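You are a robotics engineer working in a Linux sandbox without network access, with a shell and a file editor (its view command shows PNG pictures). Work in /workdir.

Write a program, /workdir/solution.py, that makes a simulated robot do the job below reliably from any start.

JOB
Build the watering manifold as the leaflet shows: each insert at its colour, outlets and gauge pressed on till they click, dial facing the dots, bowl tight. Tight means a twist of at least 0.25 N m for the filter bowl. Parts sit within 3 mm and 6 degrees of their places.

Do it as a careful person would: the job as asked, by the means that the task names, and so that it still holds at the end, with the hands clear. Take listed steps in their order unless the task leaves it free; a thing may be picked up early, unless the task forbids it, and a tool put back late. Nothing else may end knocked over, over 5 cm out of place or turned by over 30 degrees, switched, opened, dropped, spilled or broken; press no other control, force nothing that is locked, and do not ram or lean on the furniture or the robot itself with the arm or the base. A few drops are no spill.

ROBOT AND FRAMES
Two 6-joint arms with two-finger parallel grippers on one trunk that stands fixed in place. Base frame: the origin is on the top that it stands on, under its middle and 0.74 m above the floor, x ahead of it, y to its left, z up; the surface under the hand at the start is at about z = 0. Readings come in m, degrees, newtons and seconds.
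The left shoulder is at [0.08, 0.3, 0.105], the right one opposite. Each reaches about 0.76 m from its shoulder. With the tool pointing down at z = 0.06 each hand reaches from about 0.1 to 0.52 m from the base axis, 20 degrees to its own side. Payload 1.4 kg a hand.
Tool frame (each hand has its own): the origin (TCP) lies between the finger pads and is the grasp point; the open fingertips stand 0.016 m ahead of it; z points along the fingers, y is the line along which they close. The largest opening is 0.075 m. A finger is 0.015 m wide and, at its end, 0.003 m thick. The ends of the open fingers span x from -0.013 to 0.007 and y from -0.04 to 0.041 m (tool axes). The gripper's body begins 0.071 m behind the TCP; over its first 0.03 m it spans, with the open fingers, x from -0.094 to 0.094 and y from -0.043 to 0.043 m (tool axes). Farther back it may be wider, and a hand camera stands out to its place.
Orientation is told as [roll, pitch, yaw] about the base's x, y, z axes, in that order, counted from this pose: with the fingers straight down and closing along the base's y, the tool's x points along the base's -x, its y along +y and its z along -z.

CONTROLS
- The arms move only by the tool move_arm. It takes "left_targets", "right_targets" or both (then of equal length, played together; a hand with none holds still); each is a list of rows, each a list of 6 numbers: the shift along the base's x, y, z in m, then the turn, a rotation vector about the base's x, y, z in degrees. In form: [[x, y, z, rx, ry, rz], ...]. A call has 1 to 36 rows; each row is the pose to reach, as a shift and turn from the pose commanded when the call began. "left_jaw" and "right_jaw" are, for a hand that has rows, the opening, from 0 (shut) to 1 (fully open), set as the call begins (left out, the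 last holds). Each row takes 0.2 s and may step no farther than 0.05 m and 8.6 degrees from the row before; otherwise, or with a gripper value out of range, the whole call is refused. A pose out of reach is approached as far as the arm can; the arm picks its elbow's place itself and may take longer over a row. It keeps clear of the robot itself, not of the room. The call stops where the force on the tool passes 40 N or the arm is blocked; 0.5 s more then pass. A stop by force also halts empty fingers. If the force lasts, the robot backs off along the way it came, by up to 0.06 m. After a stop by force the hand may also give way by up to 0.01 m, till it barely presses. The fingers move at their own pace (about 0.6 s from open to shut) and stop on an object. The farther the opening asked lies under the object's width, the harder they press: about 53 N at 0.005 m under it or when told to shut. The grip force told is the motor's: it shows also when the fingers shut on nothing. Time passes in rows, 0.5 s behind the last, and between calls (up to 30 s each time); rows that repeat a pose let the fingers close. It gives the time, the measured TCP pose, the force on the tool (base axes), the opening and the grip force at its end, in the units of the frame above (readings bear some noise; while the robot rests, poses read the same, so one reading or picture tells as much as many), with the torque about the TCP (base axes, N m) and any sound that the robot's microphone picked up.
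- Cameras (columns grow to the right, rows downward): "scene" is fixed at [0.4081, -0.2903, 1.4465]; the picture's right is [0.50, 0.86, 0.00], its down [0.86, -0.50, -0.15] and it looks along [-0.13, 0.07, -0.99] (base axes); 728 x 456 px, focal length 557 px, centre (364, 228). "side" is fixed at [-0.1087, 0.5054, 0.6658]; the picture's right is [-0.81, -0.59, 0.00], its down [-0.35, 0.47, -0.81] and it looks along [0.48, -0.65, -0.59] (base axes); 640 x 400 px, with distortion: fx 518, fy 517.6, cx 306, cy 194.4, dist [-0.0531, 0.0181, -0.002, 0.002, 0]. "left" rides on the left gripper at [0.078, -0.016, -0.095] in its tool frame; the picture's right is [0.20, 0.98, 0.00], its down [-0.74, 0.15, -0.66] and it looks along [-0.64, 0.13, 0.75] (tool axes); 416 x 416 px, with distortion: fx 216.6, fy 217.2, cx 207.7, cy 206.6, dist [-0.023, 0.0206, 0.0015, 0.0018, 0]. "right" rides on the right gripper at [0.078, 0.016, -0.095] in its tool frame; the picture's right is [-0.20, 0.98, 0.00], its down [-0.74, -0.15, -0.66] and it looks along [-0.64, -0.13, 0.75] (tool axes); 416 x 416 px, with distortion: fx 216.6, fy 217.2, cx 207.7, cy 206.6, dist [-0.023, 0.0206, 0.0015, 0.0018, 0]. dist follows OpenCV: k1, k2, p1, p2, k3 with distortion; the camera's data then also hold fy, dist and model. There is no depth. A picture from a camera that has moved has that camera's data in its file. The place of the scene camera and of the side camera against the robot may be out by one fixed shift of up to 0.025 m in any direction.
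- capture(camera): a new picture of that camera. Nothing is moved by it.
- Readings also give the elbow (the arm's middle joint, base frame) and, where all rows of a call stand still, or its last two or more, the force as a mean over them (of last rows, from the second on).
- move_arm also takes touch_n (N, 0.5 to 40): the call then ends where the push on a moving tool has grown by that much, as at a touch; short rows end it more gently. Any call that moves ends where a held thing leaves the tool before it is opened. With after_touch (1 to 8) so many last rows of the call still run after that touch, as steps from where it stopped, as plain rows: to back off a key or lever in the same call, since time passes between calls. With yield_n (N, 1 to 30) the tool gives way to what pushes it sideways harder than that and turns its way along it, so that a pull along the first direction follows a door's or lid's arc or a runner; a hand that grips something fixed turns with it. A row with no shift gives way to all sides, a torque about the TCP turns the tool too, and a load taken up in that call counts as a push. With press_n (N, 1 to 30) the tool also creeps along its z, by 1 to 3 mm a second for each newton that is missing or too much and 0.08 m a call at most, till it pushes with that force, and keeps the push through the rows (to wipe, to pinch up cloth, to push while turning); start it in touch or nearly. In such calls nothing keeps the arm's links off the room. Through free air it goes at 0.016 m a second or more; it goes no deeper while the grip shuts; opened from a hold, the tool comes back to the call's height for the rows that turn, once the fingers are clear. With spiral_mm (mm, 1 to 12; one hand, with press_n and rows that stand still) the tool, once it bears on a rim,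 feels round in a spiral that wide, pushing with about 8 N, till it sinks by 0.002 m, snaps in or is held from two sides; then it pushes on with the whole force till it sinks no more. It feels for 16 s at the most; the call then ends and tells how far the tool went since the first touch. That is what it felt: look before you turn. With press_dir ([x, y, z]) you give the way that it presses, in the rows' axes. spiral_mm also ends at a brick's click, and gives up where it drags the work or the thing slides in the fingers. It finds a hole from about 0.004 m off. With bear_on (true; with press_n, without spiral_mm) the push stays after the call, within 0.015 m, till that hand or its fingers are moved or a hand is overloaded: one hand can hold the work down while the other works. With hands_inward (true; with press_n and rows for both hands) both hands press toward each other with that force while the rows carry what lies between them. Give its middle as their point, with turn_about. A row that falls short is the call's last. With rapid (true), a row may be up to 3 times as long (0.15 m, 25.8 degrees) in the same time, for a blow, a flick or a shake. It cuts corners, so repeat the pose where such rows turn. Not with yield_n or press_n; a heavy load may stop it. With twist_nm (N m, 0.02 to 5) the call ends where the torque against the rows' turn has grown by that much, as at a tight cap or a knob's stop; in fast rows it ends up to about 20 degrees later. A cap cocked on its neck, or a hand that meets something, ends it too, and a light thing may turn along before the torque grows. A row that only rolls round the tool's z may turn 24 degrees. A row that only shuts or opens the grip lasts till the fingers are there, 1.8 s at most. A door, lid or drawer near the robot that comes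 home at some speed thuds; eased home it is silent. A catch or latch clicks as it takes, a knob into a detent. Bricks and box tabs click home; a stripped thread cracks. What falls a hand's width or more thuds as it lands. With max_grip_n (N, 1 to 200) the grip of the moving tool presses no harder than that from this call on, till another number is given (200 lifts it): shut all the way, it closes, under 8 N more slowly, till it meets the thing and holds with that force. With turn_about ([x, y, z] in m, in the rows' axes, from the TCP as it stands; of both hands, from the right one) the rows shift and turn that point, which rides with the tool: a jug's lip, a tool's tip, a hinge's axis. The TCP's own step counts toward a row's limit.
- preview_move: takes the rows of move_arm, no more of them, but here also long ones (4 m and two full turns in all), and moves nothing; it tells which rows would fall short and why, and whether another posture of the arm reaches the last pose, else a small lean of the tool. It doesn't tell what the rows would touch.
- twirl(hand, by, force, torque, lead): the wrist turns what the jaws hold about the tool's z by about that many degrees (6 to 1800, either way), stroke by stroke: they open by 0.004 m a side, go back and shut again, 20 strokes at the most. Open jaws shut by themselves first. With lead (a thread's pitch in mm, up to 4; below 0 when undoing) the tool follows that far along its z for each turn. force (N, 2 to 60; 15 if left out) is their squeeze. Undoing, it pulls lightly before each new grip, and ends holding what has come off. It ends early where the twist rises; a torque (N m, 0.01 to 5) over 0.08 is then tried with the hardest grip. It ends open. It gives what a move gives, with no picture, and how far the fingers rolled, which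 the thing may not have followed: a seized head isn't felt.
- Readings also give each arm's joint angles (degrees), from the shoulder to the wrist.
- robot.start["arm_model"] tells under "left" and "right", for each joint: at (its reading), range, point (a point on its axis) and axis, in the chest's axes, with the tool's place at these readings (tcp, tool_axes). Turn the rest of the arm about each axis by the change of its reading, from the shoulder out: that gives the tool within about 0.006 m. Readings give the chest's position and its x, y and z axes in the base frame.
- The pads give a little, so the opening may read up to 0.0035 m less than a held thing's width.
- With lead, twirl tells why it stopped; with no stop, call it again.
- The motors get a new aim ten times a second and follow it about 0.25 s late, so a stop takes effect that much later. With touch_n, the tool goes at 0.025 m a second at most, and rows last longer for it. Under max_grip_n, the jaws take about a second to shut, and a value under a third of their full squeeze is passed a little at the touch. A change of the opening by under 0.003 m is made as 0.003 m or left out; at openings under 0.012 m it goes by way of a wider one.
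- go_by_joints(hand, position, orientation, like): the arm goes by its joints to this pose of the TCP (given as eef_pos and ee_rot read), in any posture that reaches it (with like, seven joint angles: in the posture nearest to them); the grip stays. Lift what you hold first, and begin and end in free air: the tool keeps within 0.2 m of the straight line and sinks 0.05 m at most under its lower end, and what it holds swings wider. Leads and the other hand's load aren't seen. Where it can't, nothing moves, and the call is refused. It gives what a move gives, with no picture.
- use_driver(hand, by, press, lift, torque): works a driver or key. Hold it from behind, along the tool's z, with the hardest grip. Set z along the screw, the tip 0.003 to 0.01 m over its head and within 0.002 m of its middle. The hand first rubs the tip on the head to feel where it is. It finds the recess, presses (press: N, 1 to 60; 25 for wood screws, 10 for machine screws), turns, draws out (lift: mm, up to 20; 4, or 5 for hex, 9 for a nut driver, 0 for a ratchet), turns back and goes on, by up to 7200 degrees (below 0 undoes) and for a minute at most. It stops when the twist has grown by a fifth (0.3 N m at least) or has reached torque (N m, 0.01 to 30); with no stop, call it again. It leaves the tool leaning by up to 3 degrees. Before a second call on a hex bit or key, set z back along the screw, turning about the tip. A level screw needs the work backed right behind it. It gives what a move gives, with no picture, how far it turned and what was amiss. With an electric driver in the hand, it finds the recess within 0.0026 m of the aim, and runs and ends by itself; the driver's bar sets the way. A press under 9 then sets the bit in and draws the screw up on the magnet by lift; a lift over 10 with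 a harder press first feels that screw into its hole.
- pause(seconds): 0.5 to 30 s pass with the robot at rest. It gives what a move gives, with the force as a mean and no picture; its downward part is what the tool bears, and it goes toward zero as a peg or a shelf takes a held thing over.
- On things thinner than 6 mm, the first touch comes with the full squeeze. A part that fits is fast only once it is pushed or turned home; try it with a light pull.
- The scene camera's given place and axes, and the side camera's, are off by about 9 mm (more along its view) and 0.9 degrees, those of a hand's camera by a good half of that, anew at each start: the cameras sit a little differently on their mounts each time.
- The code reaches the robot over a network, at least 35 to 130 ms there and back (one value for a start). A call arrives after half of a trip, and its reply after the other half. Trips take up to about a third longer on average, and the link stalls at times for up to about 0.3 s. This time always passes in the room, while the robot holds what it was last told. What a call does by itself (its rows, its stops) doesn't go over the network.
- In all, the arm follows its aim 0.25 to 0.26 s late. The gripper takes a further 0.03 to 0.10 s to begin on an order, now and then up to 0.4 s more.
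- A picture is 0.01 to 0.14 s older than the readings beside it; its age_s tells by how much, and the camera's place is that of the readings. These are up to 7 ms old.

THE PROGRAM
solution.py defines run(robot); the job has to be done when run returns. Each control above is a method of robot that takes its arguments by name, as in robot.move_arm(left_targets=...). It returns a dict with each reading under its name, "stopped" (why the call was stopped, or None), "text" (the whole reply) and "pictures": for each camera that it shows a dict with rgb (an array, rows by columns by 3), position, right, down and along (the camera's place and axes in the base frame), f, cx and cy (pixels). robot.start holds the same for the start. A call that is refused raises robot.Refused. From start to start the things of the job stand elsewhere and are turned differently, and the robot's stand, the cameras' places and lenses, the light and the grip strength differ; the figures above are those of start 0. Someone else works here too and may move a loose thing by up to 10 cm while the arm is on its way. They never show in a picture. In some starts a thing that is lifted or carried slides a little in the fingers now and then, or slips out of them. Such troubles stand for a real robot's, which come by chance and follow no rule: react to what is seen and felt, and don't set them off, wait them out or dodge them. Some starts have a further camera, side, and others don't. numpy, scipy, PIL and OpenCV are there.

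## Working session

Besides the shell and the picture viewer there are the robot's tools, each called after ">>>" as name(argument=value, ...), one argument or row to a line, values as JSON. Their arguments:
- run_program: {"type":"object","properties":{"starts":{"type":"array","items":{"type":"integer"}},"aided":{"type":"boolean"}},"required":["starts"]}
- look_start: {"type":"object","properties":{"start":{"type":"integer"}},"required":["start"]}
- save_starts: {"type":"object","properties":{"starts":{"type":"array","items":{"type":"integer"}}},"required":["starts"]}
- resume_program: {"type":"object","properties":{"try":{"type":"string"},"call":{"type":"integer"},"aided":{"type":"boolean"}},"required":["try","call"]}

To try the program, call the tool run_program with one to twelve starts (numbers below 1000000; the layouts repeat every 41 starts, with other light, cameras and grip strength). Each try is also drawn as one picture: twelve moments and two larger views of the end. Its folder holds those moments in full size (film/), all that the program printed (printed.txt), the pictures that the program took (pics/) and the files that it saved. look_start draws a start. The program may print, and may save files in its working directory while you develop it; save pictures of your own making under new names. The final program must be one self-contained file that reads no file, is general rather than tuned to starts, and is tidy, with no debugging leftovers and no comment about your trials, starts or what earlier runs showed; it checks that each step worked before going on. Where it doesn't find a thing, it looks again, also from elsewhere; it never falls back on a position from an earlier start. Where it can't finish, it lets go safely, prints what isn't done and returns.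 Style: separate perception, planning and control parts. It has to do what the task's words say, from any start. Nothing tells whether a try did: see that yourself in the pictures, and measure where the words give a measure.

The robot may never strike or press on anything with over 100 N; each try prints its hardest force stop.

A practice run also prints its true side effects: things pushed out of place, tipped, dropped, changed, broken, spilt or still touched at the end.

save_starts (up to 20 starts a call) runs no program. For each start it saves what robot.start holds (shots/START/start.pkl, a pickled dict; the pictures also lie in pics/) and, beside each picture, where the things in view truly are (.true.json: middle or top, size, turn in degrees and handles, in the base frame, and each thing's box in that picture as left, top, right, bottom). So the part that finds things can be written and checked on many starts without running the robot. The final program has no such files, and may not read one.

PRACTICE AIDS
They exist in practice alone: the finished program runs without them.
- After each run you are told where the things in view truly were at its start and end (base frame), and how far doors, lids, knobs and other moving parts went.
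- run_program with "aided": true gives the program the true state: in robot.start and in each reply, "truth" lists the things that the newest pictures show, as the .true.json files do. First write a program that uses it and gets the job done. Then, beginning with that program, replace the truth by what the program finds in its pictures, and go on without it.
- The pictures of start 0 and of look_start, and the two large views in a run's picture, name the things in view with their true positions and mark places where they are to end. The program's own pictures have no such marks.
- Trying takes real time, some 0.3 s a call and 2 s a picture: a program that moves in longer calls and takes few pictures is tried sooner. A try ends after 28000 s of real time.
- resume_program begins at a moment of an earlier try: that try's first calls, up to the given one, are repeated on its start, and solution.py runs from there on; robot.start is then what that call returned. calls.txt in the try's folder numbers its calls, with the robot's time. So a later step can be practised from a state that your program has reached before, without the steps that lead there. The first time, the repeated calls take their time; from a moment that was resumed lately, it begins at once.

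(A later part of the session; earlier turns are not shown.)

```bash
cd /workdir && cat src/f_job.py
```

```text
# ======================================================================================
# The job
# ======================================================================================

GRIP_FORCE = {"screen": 15, "bowl": 30}
CLICKING = ("outlet", "gauge")
PUSHES = (5, 10, 16, 22, 28, 34)        # N
MOST_BEND = 17.0                        # of a joint in a push; for more, the part is taken again from above
RETRY_OFFSETS = (0, 1.5, -1.5)          # toward the camera's side, for the tries with one grasp
THREAD_PITCH, THREAD_TURNS = 3.0, 3.2
BOWL_HOLD, BOWL_OPENING = inverse(shift(z=48) @ DOWN @ shift(5, 0, 0)), 64
# The bowl is run on with a grip that slips before the thread can suffer, then tightened with firmer ones.
# The twists are readings, which hold some 0.1 N m of the wrist's own friction.
RUNNING_GRIP, TIGHTENING_GRIPS, SNUG_TWIST, TIGHT_TWIST = 12, (24, 40), 0.24, 0.55


@dataclass
class Load:
    """A part in a hand, with the hold that it had when it was last known for sure."""
    arm: Arm
    kind: str
    grasp: Grasp
    anchor: np.ndarray
    misses: int = 0

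    @property
    def part(self):
        return Thing(self.kind, self.arm.tool @ self.grasp.hold)

    @property
    def is_gripped(self):
        return -3.5 < self.arm.opening - self.grasp.width < 4


class Job:
    def __init__(self, robot):
        self.robot = robot
        self.arms = [Arm(robot, "right"), Arm(robot, "left")]
        self.arms[1].reluctance = 2.5
        self.world = None
        self.load = None
        self.begun = None           # the part that was let go last, while it is known to be there
        self.astray = None          # where a part was last known that has gone to some other place

    # ----- Getting about. -----

    def room(self, arm, without=None):
        return room_for(arm, self.arms, self.world, without)

    def hand(self, arm):
        """Points of the hand and of what it holds, with wide margins while the arm isn't calibrated."""
        opening = round(arm.opening)
        points, margins = hand_points(arm.side, opening, opening)
        if self.load is not None and self.load.arm is arm:
            held = place(self.load.grasp.hold, SHAPES[self.load.kind].points[::4])
            points, margins = np.vstack([points, held]), np.r_[margins, np.ones(len(held))]
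        return points, margins + (30 if len(arm.calibration.sightings) < 4 else 0)

    def nearest_arm(self, point):
        return min(self.arms, key=lambda arm: length(point - ARM_BASE[arm.side]) + 60 * arm.reluctance)

    def travel(self, arm, goal):
        """Takes the arm to a posture, once the other one is out of the way."""
        for other in self.arms:
            if other is not arm and length(other.joints - other.waiting) > 5:
                self.park(other)
        arm.find_aim()
        path = plan_route(arm, self.room(arm), goal, self.hand(arm))
        if path is None:
            raise Setback("there is no free way")
        arm.follow([path[0], *path[:-1], *path[-2:]])

    def park(self, arm, swings=None):
        arm.find_aim()
        for swing in swings or ((-55, -20, 20) if arm.side == "right" else (20, 0, -20)):
            path = plan_route(arm, self.room(arm), folded(swing), self.hand(arm))
            if path is not None:
                arm.follow(path)
                arm.waiting = arm.joints
                return
        raise Setback(f"the {arm.side} arm can't be drawn back")

    # ----- Seeing. -----

    def hide_robot(self, view, arms):
        hide_robot(view, {arm.side: arm.joints + arm.calibration.error(arm.joints) for arm in arms}, 20)

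    def survey(self):
        """Takes in the scene camera's picture, with the board as its landmark."""
        picture = self.robot.capture(camera="scene")["pictures"]["scene"]
        view = View(picture, told_camera(picture))
        seen = find_board(view).pose
        if self.world is None:
            self.world = World(flat(*seen[:2, 3], heading(seen[:, 0])))
        view.pose = self.world.board @ inverse(seen) @ view.pose
        self.hide_robot(view, self.arms)
        view.picture = picture  #DBG
        self.world.survey(view)
        shot(view, self.world.things, "survey")  #DBG

    def calibrate(self, arm):
        """Learns how the arm truly stands, from several views of the board."""
        calibration, leading = arm.calibration, arm is self.arms[0]
        for tour in range(3):
            if len(calibration.sightings) >= 6:
                return
            for posture in calibration_views(arm, self.room(arm), self.world.board, self.hand(arm), tour):
                self.travel(arm, posture)
                view, board = arm.look(), self.world.board
                pivot = view.on_plane([view.centre - (0, 60)], 30)[0]
                doubt = np.interp(len(calibration.sightings), (0, 1, 4), (70, 25, 10))
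                fit = sight_board(view, board, self.world.mounted(), pivot, doubt)
                trace("calibrate", posture.round(), fit and (fit.support, fit.share, gap(board, fit.pose, place(inverse(board), pivot))))  #DBG
                if fit is not None:
                    calibration.add(arm.joints, view, fit, place(inverse(board), pivot))
                    self.world.move(calibration.solve(board, leading) @ inverse(board))
        if len(calibration.sightings) < 6:
            arm.reluctance += 5
            raise Setback(f"the {arm.side} hand's camera doesn't find the board")

    def look_at(self, arm, point, **options):
        """A close picture of the point."""
        self.calibrate(arm)
        for posture in itertools.islice(viewpoints(arm, self.room(arm), point, self.hand(arm), **options), 1):
            self.travel(arm, posture)
            view = arm.look()
            self.hide_robot(view, [other for other in self.arms if other is not arm])
            return view
        raise Unseen("there is no place to look from")

    def search(self, seat):
        """Looks for the seat's part: in the seat, from above, and then from near by all over the bench."""
        start, self.astray = self.world.board[:3, 3] if self.astray is None else self.astray, None
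        if length((start - seat.pose(self.world.board)[:3, 3])[:2]) < 25 and start[2] > 0:
            with contextlib.suppress(Setback):
                return self.verify(self.nearest_arm(start), seat)
        self.astray = None
        for swings in (None, (35, 0)):
            self.park(self.arms[0], swings)
            self.park(self.arms[1])
            self.survey()
            if self.world.loose(seat.kind):
                return None
        for point in search_points(self.world, start * (1, 1, 0) + 15 * UP):
            with contextlib.suppress(Setback):
                view = self.look_at(self.nearest_arm(point), point, distances=(230, 280))
                self.world.observe(view, point, 220)
                shot(view, self.world.things, "search_" + seat.kind)  #DBG
            if self.world.loose(seat.kind):
                return None
        raise Setback("it isn't seen anywhere")

    def choose(self, seat):
        """The arm and the loose part with which the seat is easiest to fill."""
        options = []
        for part in self.world.loose(seat.kind):
            transfer = plan_part(part, seat, self.arms, self.world)
            arm, cost = (transfer.arm, transfer.cost) if transfer else (self.nearest_arm(part.middle), 100)
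            options.append((cost, arm, part))
        return min(options, key=lambda option: option[0])[1:]

    def sight_part(self, arm, part, **options):
        """Takes in a close picture of a part and its neighbours. Gives it, and the part as it shows there or None."""
        view, known = self.look_at(arm, part.middle, **options), list(self.world.things)
        self.world.observe(view, part.middle, 170)
        shot(view, self.world.things, "inspect_" + part.kind)  #DBG
        seen = min((thing for thing in self.world.loose(part.kind) if thing not in known),
                   key=lambda thing: length(thing.middle - part.middle), default=None)
        if seen is not None and (part not in self.world.things or length(seen.middle - part.middle) < 40):
            self.world.forget(part)
            return view, seen
        return view, None

    def inspect(self, arm, part):
        """The part as close pictures show it."""
        seen = None
        try:
            view, seen = self.sight_part(arm, part, slant=35 if part.kind == "bowl" and not 45 < lean(part.pose) < 135 else 15)
            if seen is None:
                view, seen = self.sight_part(arm, part, slant=30, avoid=view.eye, distances=(210, 260, 330))
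            if seen is not None and seen.kind == "gauge" and abs(facing(view, seen.pose)) < 0.45:
                view, seen = self.sight_part(arm, seen, slant=45, axis=seen.pose[:3, 1])
        except Unseen:
            pass
        if seen is None:
            self.world.doubt(part)
            self.astray = part.middle
            raise Setback("it isn't where it was seen")
        return seen

    def check_load(self):
        """Measures how the part sits in the hand; gives the rest of the picture."""
        load = self.load
        arm, view = load.arm, load.arm.look()
        if not load.is_gripped:
            raise Setback("it has slipped")
        fit = sight_load(view, load.kind, arm.tool, load.anchor)
        hold = inverse(arm.tool) @ fit.pose
        slide = gap(load.anchor, hold, SHAPES[load.kind].middle)
        trace("load", slide, fit.support, fit.share, arm.opening)  #DBG
        shot(view, [Thing(load.kind, fit.pose)], "load")  #DBG
        if fit.share > 0.35:
            load.grasp.hold = hold
            if length(slide * (1, 1, 1, 0.5, 0.5, 0.5)) > 4:
                load.anchor = hold
        return view.without(load.part.points)

    def sight_seat(self, view, seat, board):
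        """The board as a picture near the seat shows it."""
        fit = sight_board(view, board, self.world.mounted(), place(board, (seat.x, 0, 50)), 2.5)
        trace("sight", fit and (fit.support, fit.share, gap(board, fit.pose, (seat.x, 0, 50))))  #DBG
        return fit.pose if fit else board

    def views_of(self, arm, part):
        """Pictures of a part in its seat that are slanted enough to tell its height, as many as are asked for."""
        view = arm.look()
        sight = view.eye - part.middle
        if part.kind != "gauge" and length(sight) < 200 and unit(sight)[2] < np.cos(22 * RAD):
            yield view
        for _ in range(2):
            view = self.look_at(arm, part.middle, slant=50, avoid=view.eye, axis=self.world.board[:3, 1])
            yield view

    def verify(self, arm, seat, part=None):
        """Measures how a part stands in its seat."""
        self.world.forget(part)
        part, self.begun = Thing(seat.kind, seat.pose(self.world.board), seat.kind in PEGS), None
        self.world.things.append(part)
        try:
            for view in self.views_of(arm, part):
                board = self.sight_seat(view.without(part.points), seat, self.world.board)
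                fit = sight_seated(view, seat.kind, seat.pose(board))
                trace("verify", seat.name, gap(seat.pose(np.eye(4)), inverse(board) @ fit.pose), fit.support, fit.share, truth_near(fit.pose))  #DBG
                shot(view, [Thing(part.kind, fit.pose, part.kind in PEGS)], "verify")  #DBG
                if fit.share > 0.4:
                    part.pose, self.begun = self.world.board @ inverse(board) @ fit.pose, part
                    if seat.is_filled(self.world.board, part.pose):
                        break
        finally:
            if self.begun is None:
                self.world.forget(part)
                self.astray = part.middle
        if self.begun is None:
            raise Setback("it isn't seen in its place")

    # ----- Handling. -----

    def pick(self, part, transfer):
        """Closes the hand on a part."""
        arm, grasp = transfer.arm, transfer.grasp
        self.calibrate(arm)
        arm.grip(grasp.opening + 20)
        self.travel(arm, arm.joints_for(shift(z=25) @ transfer.pick))
        view = arm.look()
        fit = sight_placed(view, part)
        trace("pregrasp", gap(part.pose, fit.pose, part.shape.middle), fit.support, fit.share)  #DBG
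        shot(view, [Thing(part.kind, fit.pose, part.sunk)], "pregrasp")  #DBG
        if fit.share < 0.35 or fit.support < 20:
            self.astray = part.middle if part.middle[2] > BODY_TOP else None
            raise Setback("it isn't where it was seen")
        goal = fit.pose @ inverse(part.pose) @ transfer.pick
        part.pose = fit.pose
        arm.line(shift(z=16) @ goal, jaw=grasp.opening)
        arm.settle(shift(z=16) @ goal, 1.2, (0, 0, 10), 3)
        arm.line(goal, 8)
        arm.settle(goal, 1.0, (0, 0, 10), 3)
        miss = gap(goal, arm.tool)  #DBG
        hold = between_fingers(inverse(arm.tool) @ goal @ grasp.hold, grasp.hold)
        arm.grip(0, GRIP_FORCE.get(part.kind, 200))
        trace("gripped", arm.opening, miss, arm.force)  #DBG
        load = Load(arm, part.kind, Grasp(hold, grasp.width, grasp.opening), hold)
        if not load.is_gripped:
            arm.grip(grasp.opening)
            raise Setback("the fingers didn't get hold of it")
        self.world.forget(part)
        self.load = load

    def release(self):
        """Opens the hand and lifts it off the part, which is given back."""
        arm, part = self.load.arm, self.load.part
        arm.grip(self.load.grasp.opening)
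        self.load = None
        self.world.things.append(part)
        arm.line(shift(z=25) @ arm.tool)
        return part

    def carry(self, transfer):
        """Takes the part in the hand to just over where the transfer puts it. Gives its pose there."""
        self.travel(transfer.arm, transfer.arm.joints_for(shift(z=transfer.station.rise) @ transfer.put))
        return transfer.put @ self.load.grasp.hold

    def set_down(self, pose):
        """Lowers the part to the pose and lets go."""
        self.check_load()
        arm, hold = self.load.arm, self.load.grasp.hold
        tool = pose @ inverse(hold)
        arm.line(shift(z=6) @ tool)
        arm.settle(shift(z=6) @ tool, 1.2, place(hold, SHAPES[self.load.kind].middle), 2)
        arm.descend([shift(z=z) @ tool for z in (3, 0, -2, -4, -6, -8)])
        arm.relax()
        trace("set down", gap(pose, self.load.part.pose), arm.force)  #DBG
        self.begun = self.release()
        self.begun.pose = pose

    def enter(self, seat, spin):
        """Brings the part over its seat by eye and lowers it in. Gives the board as the hand sees it."""
        load, arm, board = self.load, self.load.arm, self.world.board

        def tool_at(height):
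            tool = over_seat(seat, board, load.grasp.hold, arm.calibration.mount, spin, height)
            return shift(*RETRY_OFFSETS[load.misses % len(RETRY_OFFSETS)] * np.cross(tool[:3, 1], -UP)) @ tool

        for rise, tries in ((8, 0), (3, 4), (3, 4)):
            board = self.sight_seat(self.check_load(), seat, board)
            goal = tool_at(seat.clear + rise)
            if length(gap(arm.tool, goal)[:3]) > 3:
                arm.line(goal)
            arm.settle(goal, 0.7, load.grasp.hold[:3, 3], tries)
        trace("aligned", gap(goal, arm.tool, load.grasp.hold[:3, 3]))  #DBG
        load.misses += 1
        arm.follow([arm.joints_for(tool_at(height)) for height in (seat.clear + 1, seat.clear - 1.5)])
        if seat.kind != "ring":
            arm.descend([tool_at(height) for height in np.arange(seat.clear - 3, seat.home - 6, -2.0)])
        trace("lowered", self.off_seat(seat, board), arm.force)  #DBG
        return board

    def off_seat(self, seat, board):
        """How far the foot of the part in the hand is from home, along the board's axes."""
        return place(inverse(seat.pose(board)), self.load.part.pose[:3, 3])

    def press_home(self, seat, board):
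        """Pushes harder step by step, till the part is home, has plainly missed, or the wrist can't bear more."""
        arm, foot = self.load.arm, self.load.grasp.hold[:3, 3]
        with contextlib.suppress(Setback):
            for force in np.unique(np.minimum(PUSHES, MOST_BEND / np.abs(arm.bending(foot)).max())):
                if seat.kind in CLICKING and arm.clicks:
                    break
                arm.push(force, foot)
                height = seat.home + self.off_seat(seat, board)[2]
                trace("push", force, self.off_seat(seat, board), lean(self.load.part.pose), arm.force)  #DBG
                if force > 15 and height > seat.clear - force / 7:
                    break
                if force > 20 and height < seat.home + 2 and seat.kind not in CLICKING:
                    break
        arm.push(0, foot)
        seat.fast = seat.fast or seat.kind not in CLICKING or arm.clicks > 0

    def screw_down(self, seat, board):
        """Turns the bowl on, stroke by stroke. True once it is tight."""
        arm, height = self.load.arm, seat.entered
        spin = heading((inverse(board) @ arm.tool @ BOWL_HOLD)[:, 0])

        def tool_at(angle, sunk=0.0):
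            return seat.pose(board, height - sunk) @ turn(2, angle) @ inverse(BOWL_HOLD)

        def turn_to(angle, gripping=True):
            angles = np.linspace(spin, angle, int(abs(angle - spin) / 7) + 2)[1:]
            sunk = (1 + THREAD_PITCH * (first - angles) / 360) * gripping
            arm.follow([arm.joints_for(tool_at(*step)) for step in zip(angles, sunk)])
            trace("  turn", angle, arm.twist, arm.opening, arm.reply[arm.side + "_grasp_force"], arm.force)  #DBG
            return angle

        hand = hand_points(arm.side, self.load.grasp.width, BOWL_OPENING)
        first, last = stroke_ends(arm, self.room(arm), hand, tool_at, spin)
        self.load.grasp.opening, turned = BOWL_OPENING, 0.0
        while first - last > 40 and turned < 360 * (THREAD_TURNS + 2):
            arm.grip(BOWL_OPENING)
            spin = turn_to(first, gripping=False)
            arm.settle(tool_at(first), 0.8)
            arm.grip(0, RUNNING_GRIP)
            while spin > last + 20 and (spin == first or arm.twist < SNUG_TWIST):
                spin = turn_to(max(spin - 40, last + 18))
            for force in TIGHTENING_GRIPS if arm.twist >= SNUG_TWIST else ():
                arm.grip(0, force)
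                for _ in range(6):
                    spin = turn_to(spin - 1.5)
                    if arm.twist > TIGHT_TWIST:
                        arm.relax()
                        return True
            turned += first - spin
        return False

    def fasten(self, seat, board):
        """Makes the part in the hand fast in its seat, lets go of it and looks at it."""
        arm = self.load.arm
        if seat.kind in (*COLOURS, *CLICKING):
            self.press_home(seat, board)
        else:
            arm.relax()
        if seat.kind != "ring" and not arm.clicks:
            board = self.sight_seat(self.check_load(), seat, board)
            trace("fastened", self.off_seat(seat, board))  #DBG
            if seat.home + self.off_seat(seat, board)[2] > min(seat.clear - 4, seat.entered + 14):
                raise Setback("it doesn't go in")
        if seat.kind == "bowl":
            seat.fast = self.screw_down(seat, board)
        self.verify(arm, seat, self.release())

    def deliver(self, seat):
        """Takes the part in the hand to its seat, or to where it can be taken again in a better way."""
        load = self.load
        regrasp = load.misses >= len(RETRY_OFFSETS)
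        transfer = plan_part(load.part, seat, self.arms, self.world, (load.arm, load.grasp), regrasp)
        if transfer is None:
            raise Setback("there is no place for it")
        trace("deliver", transfer.cost, transfer.chain)  #DBG
        pose = self.carry(transfer)
        if transfer.station.seat is None:
            self.set_down(pose)
        else:
            seat.fast, load.arm.clicks = seat.kind in ("ring", "screen"), 0
            self.fasten(seat, self.enter(seat, heading((inverse(self.world.board) @ pose)[:, 0])))

    def fetch(self, seat):
        """Picks up a part for the seat. One that stands in the seat already is made fast instead."""
        known = self.begun is not None and self.begun.kind == seat.kind
        part = self.begun if known else self.inspect(*self.choose(seat))
        transfer, self.begun = plan_part(part, seat, self.arms, self.world), None
        if transfer is None:
            raise Setback("the hand can't get at it")
        trace("fetch", part.middle, lean(part.pose), transfer.cost, transfer.chain, transfer.grasp.hold[:3, 3], transfer.grasp.opening)  #DBG
        self.pick(part, transfer)
        if seat.holds(self.world.board, part.pose) and transfer.station.seat is not None:
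            transfer.arm.clicks = 0
            self.fasten(seat, self.world.board)
        else:
            transfer.arm.line(shift(z=25) @ transfer.arm.tool, 6)
            self.check_load()

    def advance(self, seat):
        """Takes one step toward filling the seat. True once it is filled."""
        if self.load is not None:
            self.deliver(seat)
        elif self.astray is not None or not self.world.loose(seat.kind):
            self.search(seat)
        else:
            self.fetch(seat)
        part = self.begun
        if part is None or part.kind != seat.kind or not seat.fast or not seat.is_filled(self.world.board, part.pose):
            return False
        part.pose, part.mounted, self.begun = seat.pose(self.world.board), True, None
        return True

    def recover(self):
        """Gets the hands clear after a setback, and finds out whether the part is still held."""
        for arm in self.arms:
            if length(arm.joints - arm.waiting) > 5:
                with contextlib.suppress(Setback):
                    arm.follow([raised(arm, arm.joints, self.hand(arm), min(arm.tool[2, 3] + 15, 150))])
        if self.load is not None and self.load.arm.opening < 2:
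            self.load, self.astray = None, self.load.part.middle

    def put_away(self):
        """Puts down a part that is still in a hand."""
        for _ in range(3):
            if self.load is not None:
                transfer = plan_put_down(self.load.part, self.arms, self.world, (self.load.arm, self.load.grasp))
                try:
                    if transfer is not None:
                        self.set_down(self.carry(transfer))
                except Setback:
                    self.recover()

    # ----- The whole job. -----

    def fill(self, seat):
        """True once the seat is filled."""
        trace("=====", seat.name)  #DBG
        setbacks = []
        for _ in range(30):
            try:
                if self.advance(seat):
                    return True
            except Setback as setback:
                print(f"{seat.name}: {setback}")
                trace("SETBACK", setback)  #DBG
                self.recover()
                setbacks.append(str(setback))
                if len(setbacks) > 3 and len(set(setbacks[-4:])) == 1 and self.load is None or len(setbacks) > 10:
                    break
        self.put_away()
        return False

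    def prepare(self):
        self.survey()
        self.park(self.arms[1])
        self.calibrate(self.arms[0])
        self.park(self.arms[0])
        self.survey()

    def build(self, steps):
        """Fills the seats step by step, and strikes each off. Within a step, one that fails gets another turn."""
        self.prepare()
        for seats in steps:
            for seat in seats * 2:
                if seat in seats and self.load is None and self.fill(seat):
                    seats.remove(seat)
                    checkpoint(self, seat)  #DBG
            if seats:
                return

    def withdraw(self):
        self.put_away()
        for arm in self.arms:
            with contextlib.suppress(Setback):
                self.park(arm)


def run(robot):
    job, steps = Job(robot), leaflet_steps()
    try:
        job.build(steps)
    except Setback as setback:
        print(f"Stopped: {setback}")
    job.withdraw()
    left = [seat.name for seats in steps for seat in seats]
    print("Not done: " + ", ".join(left) if left else "The manifold is built.")
```

```bash
cd /workdir && sed -n 1,520p src/c_perception.py | cut -c1-220 | grep -v "^    *[0-9(-].*,.*,.*,.*,.*,.*,.*,.*,.*,.*,.*,.*,.*,.*,"
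```

```text
# ======================================================================================
# Perception
# ======================================================================================

# A colour is told by log(R/G), log(B/G) and log brightness, each against the bench top.
# For each material: its share of a picture, then mean, spread and correlations (12, 13, 23).
MATERIALS = {
#MAT
}
COLOUR_LOW, COLOUR_STEP, COLOUR_CELLS = np.array([-1.2, -1.7, -2.2]), np.array([0.025, 0.025, 0.1]), (128, 128, 36)


def evidence_tables():
    """For each material and colour cell: the log odds that a pixel shows that material."""
    cells = np.stack(np.meshgrid(*map(np.arange, COLOUR_CELLS), indexing="ij"), -1).reshape(-1, 3)
    colours = (COLOUR_LOW + (cells + 0.5) * COLOUR_STEP).astype(np.float32)
    density, anything = {}, 1e-3
    for name, (share, mean, spread, (ab, ac, bc)) in MATERIALS.items():
        root = np.linalg.cholesky(np.array([[1, ab, ac], [ab, 1, bc], [ac, bc, 1]]) * np.outer(spread, spread))
        squared = (((colours - mean) @ np.linalg.inv(root).T) ** 2).sum(1)
        density[name] = (0.07 / np.linalg.det(root) * (1 + squared / 8) ** -5.5).astype(np.float32)
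        anything = anything + share * density[name]
    return {name: np.clip(np.log(value / anything + 1e-9), -3, 3).astype(np.float32)
            for name, value in density.items()}


EVIDENCE = evidence_tables()


def told_camera(picture):
    """The camera's pose as the robot tells it."""
    pose = shift(*np.array(picture["position"]) * 1000)
    u, _, v = np.linalg.svd(np.array([picture["right"], picture["down"], picture["along"]]).T)
    pose[:3, :3] = u @ v
    return pose


def sample(image, pixels, border=None):
    pixels = np.asarray(pixels, np.float32)
    grid = pixels if pixels.ndim == 3 else pixels[None]
    mode = cv2.BORDER_REPLICATE if border is None else cv2.BORDER_CONSTANT
    values = cv2.remap(image, grid[..., 0], grid[..., 1], cv2.INTER_LINEAR, borderMode=mode, borderValue=border or 0)
    return values if pixels.ndim == 3 else values[0]


def fill_hull(image, pixels, value):
    hull = cv2.convexHull(np.round(np.clip(pixels, -3000, 3000) * 16).astype(np.int32))
    cv2.fillConvexPoly(image, hull, value, shift=4)


class View:
    """An undistorted picture with its camera's pose.

    One mask tells which pixels are in the open, another which of those are still unexplained.
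    """

    def __init__(self, picture, pose):
        self.focal = np.array([picture["f"], picture.get("fy", picture["f"])])
        self.centre = np.array([picture["cx"], picture["cy"]])
        self.rgb = np.asarray(picture["rgb"], np.float32)
        self.size = self.rgb.shape[1::-1]
        if np.any(picture.get("dist", 0)):
            lens = np.array([[self.focal[0], 0, self.centre[0]], [0, self.focal[1], self.centre[1]], [0, 0, 1]])
            maps = cv2.initUndistortRectifyMap(lens, np.array(picture["dist"], float), None, lens,
                                               self.size, cv2.CV_32FC1)
            self.rgb = np.maximum(cv2.remap(self.rgb, *maps, cv2.INTER_CUBIC, borderMode=cv2.BORDER_REPLICATE), 0)
        self.pose = pose
        self.open, self.fresh = np.ones((2, *self.rgb.shape[:2]), np.float32)
        self.cells = None

    def without(self, points):
        """The same view with a convex thing hidden."""
        view = copy.copy(self)
        view.open, view.fresh = self.open.copy(), self.fresh.copy()
        view.hide(points, 3)
        return view

    @property
    def eye(self):
        return self.pose[:3, 3]

    def project(self, points):
        local = (np.asarray(points) - self.eye) @ self.pose[:3, :3]
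        return local[..., :2] / np.maximum(local[..., 2:], 5) * self.focal + self.centre

    def on_plane(self, pixels, z):
        pixels = np.asarray(pixels, float)
        rays = np.c_[(pixels - self.centre) / self.focal, np.ones(len(pixels))] @ self.pose[:3, :3].T
        return self.eye + rays * ((z - self.eye[2]) / np.minimum(rays[:, 2], -0.02))[:, None]

    def in_front(self, points):
        return (np.atleast_2d(points) - self.eye) @ self.pose[:3, 2] > 20

    def sees(self, points):
        return (sample(self.open, self.project(np.atleast_2d(points)), 0) > 0.99) & self.in_front(points)

    def hide(self, points, margin=2):
        """Marks the outline of a convex thing as not in the open."""
        pixels = self.project(points)
        fill_hull(self.open, (pixels[:, None] + circle(margin, count=8)[:, :2]).reshape(-1, 2), 0)
        self.fresh *= self.open

    def colours(self):
        """Colour features, with the most common greenish colour of the picture as the bench's."""
        logs = np.log(cv2.GaussianBlur(self.rgb, (0, 0), 0.6) + 12)
        features = np.dstack([logs[..., 0] - logs[..., 1], logs[..., 2] - logs[..., 1], logs.mean(2)])
        rows, columns = np.nonzero(self.open[::4, ::4])
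        ground = self.on_plane(np.c_[columns, rows] * 4, 0)
        some = features[::4, ::4][rows, columns]
        greenish = (some[:, 0] > -0.35) & (some[:, 0] < 0.06) & (some[:, 0] + some[:, 1] < -0.08) & (some[:, 2] > 4.2)
        on_bench = greenish & (length((ground[:, :2] - (330, -200)) / (270, 500)) < 1)
        some = some[on_bench if on_bench.sum() > 100 else greenish if greenish.any() else slice(None)]
        bench = np.median(some, axis=0)
        for reach in (0.12, 0.08):
            near = length((some - bench) / (1, 1, 5)) < reach
            bench = np.median(some[near], axis=0) if near.any() else bench
        return features - bench

    def evidence(self, material):
        if self.cells is None:
            cells = np.clip((self.colours() - COLOUR_LOW) / COLOUR_STEP, 0, np.subtract(COLOUR_CELLS, 1))
            self.cells = np.ravel_multi_index(cells.astype(int).transpose(2, 0, 1), COLOUR_CELLS)
        return EVIDENCE[material][self.cells]

    def bare(self):
        return np.maximum(self.evidence("bench"), self.evidence("shadow")) > -0.7


def visible_pieces(shape, pose, eye):
    """The pieces that face the eye, the farthest first."""
    eye = place(inverse(pose), eye)
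    pieces = [p for p in shape.pieces if p.normal is None or (eye - p.points[0]) @ p.normal > 0]
    return sorted(pieces, key=lambda piece: -abs(piece.level - eye[2]))


# ----- Coarse search: slide a drawing of the thing over the colour evidence. -----

def match(view, shape, poses, reach, cell, ranked=True):
    """Slides each pose along the bench by up to reach; gives (score, pose) pairs, if ranked the best first.

    The picture and the drawing are both cast onto a level plane through the thing. The score
    is the evidence summed over the drawing, in mm2, less the like colour just around it.
    """
    middle = place(poses[0], shape.middle)

    def cast(points):
        rays = points - view.eye
        return (view.eye + rays * ((middle[2] - view.eye[2]) / np.minimum(rays[:, 2:], -8)) - middle)[:, :2] / cell

    half = int(min(max(np.abs(cast(place(pose, shape.points))).max() for pose in poses), 150)) + 4
    slide = int(np.ceil(reach / cell))
    steps = np.arange(-half - slide, half + slide + 1) * cell
    pixels = view.project(middle + np.dstack([*np.meshgrid(steps, steps), np.zeros((len(steps),) * 2)]))
    materials = sorted({piece.material for piece in shape.pieces} & set(MATERIALS))
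    layers = [sample(view.evidence(material) * view.fresh, pixels, 0) for material in materials]
    alike = np.maximum(np.max(layers, axis=0), 0)
    results = []
    for pose in poses:
        drawing = np.zeros((2 * half + 1,) * 2, np.uint8)
        for piece in visible_pieces(shape, pose, view.eye):
            label = materials.index(piece.material) + 1 if piece.material in materials else 255
            fill_hull(drawing, cast(place(pose, piece.points)) + half, label)
        body = (drawing > 0).astype(np.uint8)
        rim = cv2.dilate(body, np.ones((7, 7), np.uint8)) - cv2.dilate(body, np.ones((3, 3), np.uint8))
        score = -0.7 * cv2.matchTemplate(alike, rim.astype(np.float32), cv2.TM_CCORR)
        for label, layer in enumerate(layers, 1):
            score += cv2.matchTemplate(layer, (drawing == label).astype(np.float32), cv2.TM_CCORR)
        _, best, _, (column, row) = cv2.minMaxLoc(score)
        results.append((best * cell ** 2, shift((column - slide) * cell, (row - slide) * cell) @ pose))
    return sorted(results, key=lambda result: -result[0]) if ranked else results


def agreement(view, shape, pose):
    """Mean evidence over the thing's drawing (-3 to 3), and the share of it that is in the open."""
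    drawing, pieces = draw(view, shape, pose)
    total = count = 0.0
    for label, piece in enumerate(pieces, 1):
        if piece.material in MATERIALS:
            weights = view.fresh[drawing == label]
            total += view.evidence(piece.material)[drawing == label] @ weights
            count += weights.sum()
    whole = cv2.contourArea(cv2.convexHull(view.project(place(pose, shape.points)).astype(np.float32)))
    return total / max(count, 1), view.fresh[drawing > 0].sum() / max(whole, 1)


def stands_out(view, shape, pose):
    """Whether bare bench, or what is known already, shows around the thing."""
    body = (draw(view, shape, pose)[0] > 0).astype(np.uint8)
    around = cv2.dilate(body, np.ones((13, 13), np.uint8)) > cv2.dilate(body, np.ones((5, 5), np.uint8))
    return (view.bare()[around] | (view.fresh[around] == 0)).mean() > 0.55


def draw(view, shape, pose):
    pieces = visible_pieces(shape, pose, view.eye)
    drawing = np.zeros(view.open.shape, np.uint8)
    for label, piece in enumerate(pieces, 1):
        fill_hull(drawing, view.project(place(pose, piece.points)), label)
    return drawing, pieces


# ----- Fine fit: pull a model's edges onto the picture's edges. -----

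@dataclass
class Edges:
    """Points of a model, the picture's normal at each, and how far off the picture's edge lies."""
    points: np.ndarray
    normals: np.ndarray
    offsets: np.ndarray
    weights: np.ndarray


def scan_lines(view, points, normals, reach):
    steps = np.arange(-reach - 1.5, reach + 1.6, 0.5)
    return steps[2:-2], view.project(points)[:, None] + steps[:, None] * normals[:, None]


def strongest(points, normals, steps, strength, reach, gate=1.0):
    """Picks the strongest step near the middle of each scan line, to a fraction of a pixel."""
    rows = np.arange(len(points))
    peaks = (strength[:, 1:-1] >= strength[:, :-2]) & (strength[:, 1:-1] >= strength[:, 2:])
    merit = (strength * gate * np.exp(-0.5 * (steps / reach) ** 2))[:, 1:-1] * peaks
    best = merit.argmax(1) + 1
    before, peak, after = (strength[rows, best + k] for k in (-1, 0, 1))
    offsets = steps[best] + 0.25 * np.clip((before - after) / np.minimum(before - 2 * peak + after, -1e-6), -2, 2)
    return Edges(points, normals, offsets, np.clip((merit[rows, best - 1] - 6) / 30, 0, 1))


def marked_edges(view, points, tangents, outward, contrast, reach):
    """Finds edges whose change of colour, going outward, is known."""
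    pixels = view.project(points)
    normals = unit((view.project(points + 0.1 * tangents) - pixels)[:, ::-1] * (1, -1))
    across = ((view.project(points + outward) - pixels) * normals).sum(1)
    normals *= np.sign(across)[:, None]
    steps, lines = scan_lines(view, points, normals, reach)
    signal = (sample(view.rgb, lines) * unit(contrast)[:, None]).sum(2)
    edges = strongest(points, normals, steps, signal[:, 4:] - signal[:, :-4], reach)
    edges.weights *= (sample(view.open, pixels, 0) > 0.99) & (np.abs(across) > 0.3)
    return edges


def shape_edges(view, shape, pose, reach):
    """Finds the outlines between the thing's materials and around it."""
    drawing, pieces = draw(view, shape, pose)
    names = np.array([""] + [piece.material for piece in pieces])
    limit = np.subtract(view.size, 1)
    found = []
    for piece in (p for p in pieces if p.material in MATERIALS or p.material == "hollow"):
        world = place(pose, piece.points)
        pixels = view.project(world)
        loop = cv2.convexHull(pixels.astype(np.float32), returnPoints=False)[:, 0]
        loop = np.r_[loop, loop[0]]
        run = np.r_[0, np.cumsum(length(np.diff(pixels[loop], axis=0)))]
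        if not 6 < run[-1] < 3000:
            continue
        spots = np.arange(0.7, run[-1], max(2.0, run[-1] / 120))
        points = np.stack([np.interp(spots, run, world[loop, k]) for k in range(3)], 1)
        index = np.searchsorted(run, spots)
        normals = unit(pixels[loop[index]] - pixels[loop[index - 1]])[:, ::-1] * (1, -1)
        pixels = view.project(points)
        inner, outer = (names[drawing[tuple(np.clip(np.round(pixels + side * normals), 0, limit).astype(int).T[::-1])]]
                        for side in (-1.2, 2.0))
        keep = (inner == piece.material) & (outer != piece.material)
        keep &= sample(view.open, pixels + 2 * normals, 0) * sample(view.open, pixels - 2 * normals, 0) > 0.99
        material = piece.material
        if material == "hollow":
            material, normals = shape.pieces[0].material, -normals
        if keep.any():
            steps, lines = scan_lines(view, points[keep], normals[keep], reach + 0.5)
            colours, evidence = sample(view.rgb, lines), sample(view.evidence(material), lines)
            if material == "steel":
                evidence = np.maximum(evidence, sample(view.evidence("white"), lines))
            inward = np.pad(evidence, ((0, 0), (2, 2)), "edge")
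            gate = np.clip((inward[:, :-8] - inward[:, 8:]) / 2, 0, 1)
            found.append(strongest(points[keep], normals[keep], steps,
                                   length(colours[:, 4:] - colours[:, :-4]), reach, gate))
    if not found:
        return Edges(np.zeros((0, 3)), np.zeros((0, 2)), np.zeros(0), np.zeros(0))
    return Edges(*(np.concatenate([getattr(e, name) for e in found]) for name in Edges.__annotations__))


def spread(shifts, turns, axes=np.eye(4)):
    """Information matrix of a pose that is known within these deviations along the given axes."""
    both = np.kron(np.eye(2), axes[:3, :3])
    return both @ np.diag(1.0 / np.r_[np.broadcast_to(shifts, 3), np.broadcast_to(turns, 3)] ** 2) @ both.T


@dataclass
class Fit:
    pose: np.ndarray
    support: float
    share: float
    information: np.ndarray


def fit_pose(views, find_edges, pose, prior, pivot, reaches=(3, 2.5, 2, 2), expected=None, swell=1e-3):
    """Robust least squares on the edges that find_edges(view, pose, reach) gives.

    The prior is the information about the expected pose, at the pivot (in the thing's frame).
    All edges may seem swollen alike, by about swell pixels, so that size tells little of distance.
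    The support is the number of edge points that lie on the model at the end; share is their share.
    """
    expected = pose if expected is None else expected
    known = np.pad(prior, (0, 1))
    known[6, 6] = swell ** -2
    for reach in reaches:
        about = place(pose, pivot)
        rows, offsets, weights = [], [], []
        for view in views:
            edges = find_edges(view, pose, reach)
            local = (edges.points - view.eye) @ view.pose[:3, :3]
            scaled = edges.normals * view.focal / local[:, 2:]
            push = np.c_[scaled, -(scaled * local[:, :2]).sum(1) / local[:, 2]] @ view.pose[:3, :3].T
            rows.append(np.c_[push, np.cross(edges.points - about, push) * RAD, np.ones(len(push))])
            offsets.append(edges.offsets)
            weights.append(edges.weights)
        rows, offsets, weights = np.vstack(rows), np.concatenate(offsets), np.concatenate(weights)
        step, pull = np.zeros(7), np.r_[prior @ gap(pose, expected, pivot), 0]
        for width in (reach / 2, reach / 3, reach / 4, reach / 4):
            robust = weights / (1 + ((offsets - rows @ step) / width) ** 2) / EDGE_NOISE ** 2
            information = rows.T @ (rows * robust[:, None])
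            step = np.linalg.solve(information + known, rows.T @ (robust * offsets) + pull)
        pose = nudged(pose, step[:6], about)
    support = float(((np.abs(offsets - rows @ step) < 0.8) & (weights > 0.1)).sum())
    return Fit(pose, support, support / max(len(offsets), 1), information[:6, :6])


EDGE_NOISE = 0.8


def fit_shape(views, shape, pose, prior, **options):
    return fit_pose(views, lambda view, now, reach: shape_edges(view, shape, now, reach),
                    pose, prior, shape.middle, swell=0.4, **options)


# ----- The board as the landmark for all cameras. -----

def board_marks():
    """Edge points with outward direction, colour change and the range of facing that shows them."""
    dots = ((50, 90, 170), (215, 175, 40), (200, 50, 50), (215, 205, 195), (60, 135, 60))
    wood, top, marks = np.array([190, 135, 85]), BOARD_HIGH[2], []

    def add(points, outward, contrast, facing=(-1, 1)):
        marks.append(np.c_[points, np.broadcast_to(outward, points.shape),
                           np.tile(np.r_[contrast, facing], (len(points), 1))])

    def add_circle(x, y, z, radius, count, *more):
        add(circle(radius, z, count, x, y), circle(1, 0, count), *more)

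    for x, dot in zip(PORT_X, dots):
        add_circle(x, DOT_Y, top, DOT_RADIUS, 24, wood - dot)
        add_circle(x, 0, 54.47, 5.77, 16, (1, 1, 1))
    add_circle(GAUGE_X, 0, 56.65, 5.24, 16, (1, 1, 0))
    add_circle(GAUGE_X, 0, 56.65, 10.79, 24, (-1, -0.8, 0.5), (-1, 0))
    add_circle(HEAD_X, 0, 59.23, 13.3, 32, (1, 1, 1), (0, 1))
    foot = circle(HEAD_RADIUS, top, 48, HEAD_X)
    foot = foot[np.abs(foot[:, 1]) > 23]
    add(foot, unit(foot - (HEAD_X, 0, top)), (1, 0.5, 0), (0.1, 1))
    (x0, y0, _), (x1, y1, _) = BOARD_LOW, BOARD_HIGH
    for a, b, outward in (((x0, y0), (x1, y0), (0, -1, 0)), ((x0, y1), (x1, y1), (0, 1, 0)),
                          ((x0, y0), (x0, y1), (-1, 0, 0)), ((x1, y0), (x1, y1), (1, 0, 0))):
        add(along([(*a, top), (*b, top)], 7)[0], outward, (-1, 1, 0.3), (-1, 0.02))
        add(along([(*a, 0), (*b, 0)], 14)[0], outward, (-1, 1, 0.3), (0.1, 1))
    for side in (-1, 1):
        add(along([(-185, side * BODY_HALF, top), (115, side * BODY_HALF, top)], 7)[0],
            (0, side, 0), (1, 0.5, 0), (0.1, 1))
    return np.vstack(marks)


BOARD_MARKS = board_marks()


def board_edges(view, pose, reach, mounted=()):
    """Finds the board's marks, but for those behind the manifold or a mounted part (points, in its frame)."""
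    points, outward, contrast, facing = np.split(BOARD_MARKS, (3, 6, 9), axis=1)
    eye = place(inverse(pose), view.eye)
    sight = unit(eye - points)
    turned = (outward * sight).sum(1)
    shown = (turned > facing[:, 0]) & (turned < facing[:, 1])

    def crossing(z):
        return (points + sight * ((z - points[:, 2]) / sight[:, 2])[:, None]).T[:2]

    for z in (18, 26, 34, BODY_TOP, PORT_TOP):
        x, y = crossing(z)
        behind = (np.abs(y) < (BODY_HALF + 1.5 if z <= BODY_TOP else 12)) & (x > -285) & (x < 122)
        behind |= np.hypot(x - HEAD_X, y) < (HEAD_RADIUS + 2 if z <= BODY_TOP else 20)
        shown &= ~behind | (points[:, 2] > 20) | (facing[:, 0] > 0) & (points[:, 2] > 5)
    for part in mounted:
        low, high = part.min(0), part.max(0)
        for z in np.arange(high[2], low[2], -6):
            x, y = crossing(z)
            shown &= (np.hypot(x - (low[0] + high[0]) / 2, y) > (high[0] - low[0]) / 2 + 2) | (points[:, 2] > z)
    world = place(pose, points)
    shown &= view.sees(world)
    shown[0] |= not shown.any()
    outward = outward[shown] @ pose[:3, :3].T
    return marked_edges(view, world[shown], np.cross(pose[:3, 2], outward), outward, contrast[shown], reach)


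# ----- The fingers, which tell where a hand's camera sits on its mount. -----

def hide_gripper(view, tool, opening, margin=2):
    for sign in (-1, 1):
        for rows in (slice(0, 5), slice(4, 8), slice(7, None)):
            view.hide(place(tool, finger_points(sign, opening, rows)), margin)
    view.hide(place(tool, corners((-94, -65, -110), (8, 65, -56))), margin + 2)


def finger_marks(opening):
    """Edge points of both fingers in the tool frame, with tangent and outward direction."""
    marks = []
    for sign in (-1, 1):
        z = FINGER_Z[1:-1]
        outer = np.c_[FINGER_FRONT + 0 * z, FINGER_THICK[1:-1], z]
        inner = np.c_[FINGER_BACK[1:7], pad_recess(z[:6]), z[:6]]
        tip = [(FINGER_FRONT, 0.6, FINGER_TIP), (FINGER_FRONT, 1.6, FINGER_TIP)]
        for line, outward, spacing in ((outer, (0, 1, 0), 2), (inner, (0, -1, 0), 3), (tip, (0, 0, 1), 0.25)):
            points, tangents = along((np.array(line) + (0, opening / 2, 0)) * (1, sign, 1), spacing)
            marks.append(np.c_[points, tangents, np.tile(np.multiply(outward, (1, sign, 1)), (len(points), 1))])
    return np.split(np.vstack(marks), 3, axis=1)


def find_camera_mount(pictures, nominal, opening):
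    """The camera's pose in the tool frame, from pictures of the open fingers; None if unclear."""
    view = View({**pictures[0], "rgb": np.mean([p["rgb"] for p in pictures], axis=0)}, nominal)
    points, tangents, outward = finger_marks(opening)
    brightness = cv2.GaussianBlur(np.log(view.rgb.mean(2) + 20), (0, 0), 1)
    random, best = np.random.default_rng(0), np.zeros(3)
    for scatter in (6, 3, 1.5, 0.7):
        shifts = best + (random.normal(size=(600, 3)) * scatter * (0.7, 0.7, 1.4)) @ nominal[:3, :3].T
        shifts[0] = best
        pixels = view.project(points + shifts[:, None])
        aside = 2 * unit(view.project(points + 0.1 * outward + shifts[:, None]) - pixels)
        steps = np.clip(sample(brightness, pixels + aside) - sample(brightness, pixels - aside), -0.2, 0.4)
        best = shifts[steps.sum(1).argmax()]

    def edges(seen, tool, reach):
        return marked_edges(seen, place(tool, points), tangents, outward, np.ones_like(points), reach)

    fit = fit_pose([view], edges, shift(*best), spread((3.5, 3.5, 6), 0.35, nominal), nominal[:3, 3],
                   (4, 3, 2, 2), np.eye(4))
    return inverse(fit.pose) @ nominal if fit.support > 0.7 * len(points) else None


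def find_board(view):
    """The board's pose from an overview, in which it may stand anywhere on the bench."""
    about = BOARD.middle * (1, 1, 0)
    poses = [flat(330, -200, yaw) @ shift(*-about) for yaw in range(0, 360, 6)]
    pose = match(view, BOARD, poses, 360, 7)[0][1]
    pose = match(view, BOARD, [nudged(pose, (0, 0, 0, 0, 0, yaw), place(pose, about)) for yaw in range(-4, 5)], 12, 2.5)
    return fit_pose([view], board_edges, pose[0][1], spread((30, 30, 20), (0.7, 0.7, 10)), about, (3, 2, 1.5, 1.5))


def sight_board(view, board, mounted, pivot, doubt):
    """The board as a hand camera shows it, if it is within doubt mm of its expected pose; else None."""
    local = place(inverse(board), pivot)
    prior = spread(doubt, doubt / 6 + 0.5)
    starts = [board]
    if doubt > 8:
        poses = [nudged(board, (0, 0, z, 0, 0, yaw), pivot) for z in (-10, 0, 10) for yaw in range(-10, 11, 2)]
        starts += [pose for _, pose in match(view, BOARD, poses, doubt, 3)[:4]]
    reaches = (9, 7, 5, 4, 3, 2, 2) if doubt > 8 else (5, 3, 2, 2)
    edges = functools.partial(board_edges, mounted=mounted)
    fit = max((fit_pose([view], edges, start, prior, local, reaches) for start in starts),
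              key=lambda candidate: candidate.support)
    return fit if fit.support > (60 if doubt > 8 else 25) and fit.share > 0.55 else None


class Calibration:
    """How an arm truly stands for given readings, learnt from sightings of the board.

    The unknowns are the joints' offsets, their sag under the arm's weight, the pose of the
    arm's foot, and the camera's pose on its mount.
    """
    GUESS = np.r_[np.zeros(6), 0.2, 1.0, 0.4, 0, 0, 0, 0, -0.6, 0, np.zeros(6)]
    DOUBT = np.r_[3, 3, 3, 4, 4, 4, 0.2, 0.4, 0.3, 10, 10, 1.5, 0.25, 0.35, 0.001, 3.5, 3.5, 6, 0.35, 0.35, 0.35]

    def __init__(self, side, mount):
        self.side, self.base_mount = side, mount
        self.doubt, self.sightings = self.DOUBT.copy(), []
        self.take(self.GUESS)

    def take(self, values):
        self.values = values
        self.foot = nudged(np.eye(4), values[9:15], ARM_BASE[self.side])
        self.mount = nudged(self.base_mount, values[15:])

    def set_mount(self, mount):
        self.base_mount = self.mount = mount
        self.doubt[15:] = 0.8, 0.8, 0.8, 0.3, 0.3, 0.3

    def error(self, joints):
        upper, hand, bend = joints[..., 1] * RAD, joints[..., 1:4].sum(-1) * RAD, joints[..., 4] * RAD
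        load = np.stack([np.sin(upper), np.sin(hand) * np.cos(bend), np.sin(bend) * np.cos(hand)], -1)
        return self.values[:6] + load * self.values[6:9] @ np.eye(6)[[1, 3, 4]]

    def tool(self, read):
        return self.foot @ forward(self.side, read + self.error(read))

    def readings_for(self, tool):
        """The joint readings at which the tool has this pose."""
        joints = solve_joints(self.side, inverse(self.foot) @ tool)
        return joints - self.error(joints - self.error(joints))

    def add(self, read, view, fit, pivot):
        noise = np.linalg.inv(fit.information + spread(30, 10)) + np.linalg.inv(spread(0.45, 0.25))
        weight = np.linalg.cholesky(np.linalg.inv(noise)).T
        self.sightings.append((read, inverse(view.pose) @ fit.pose, pivot, weight))

    def solve(self, board, leading):
        """Fits the unknowns. The leading arm's swing defines the world, so it places the board too."""
        doubt = np.r_[self.doubt, (60, 60, 10) if leading else (1e-3,) * 3]
        if leading:
            doubt[[0, 9, 10]] = 1e-3

        def moved(scaled):
            step = scaled * doubt
            self.take(self.GUESS + step[:-3])
```

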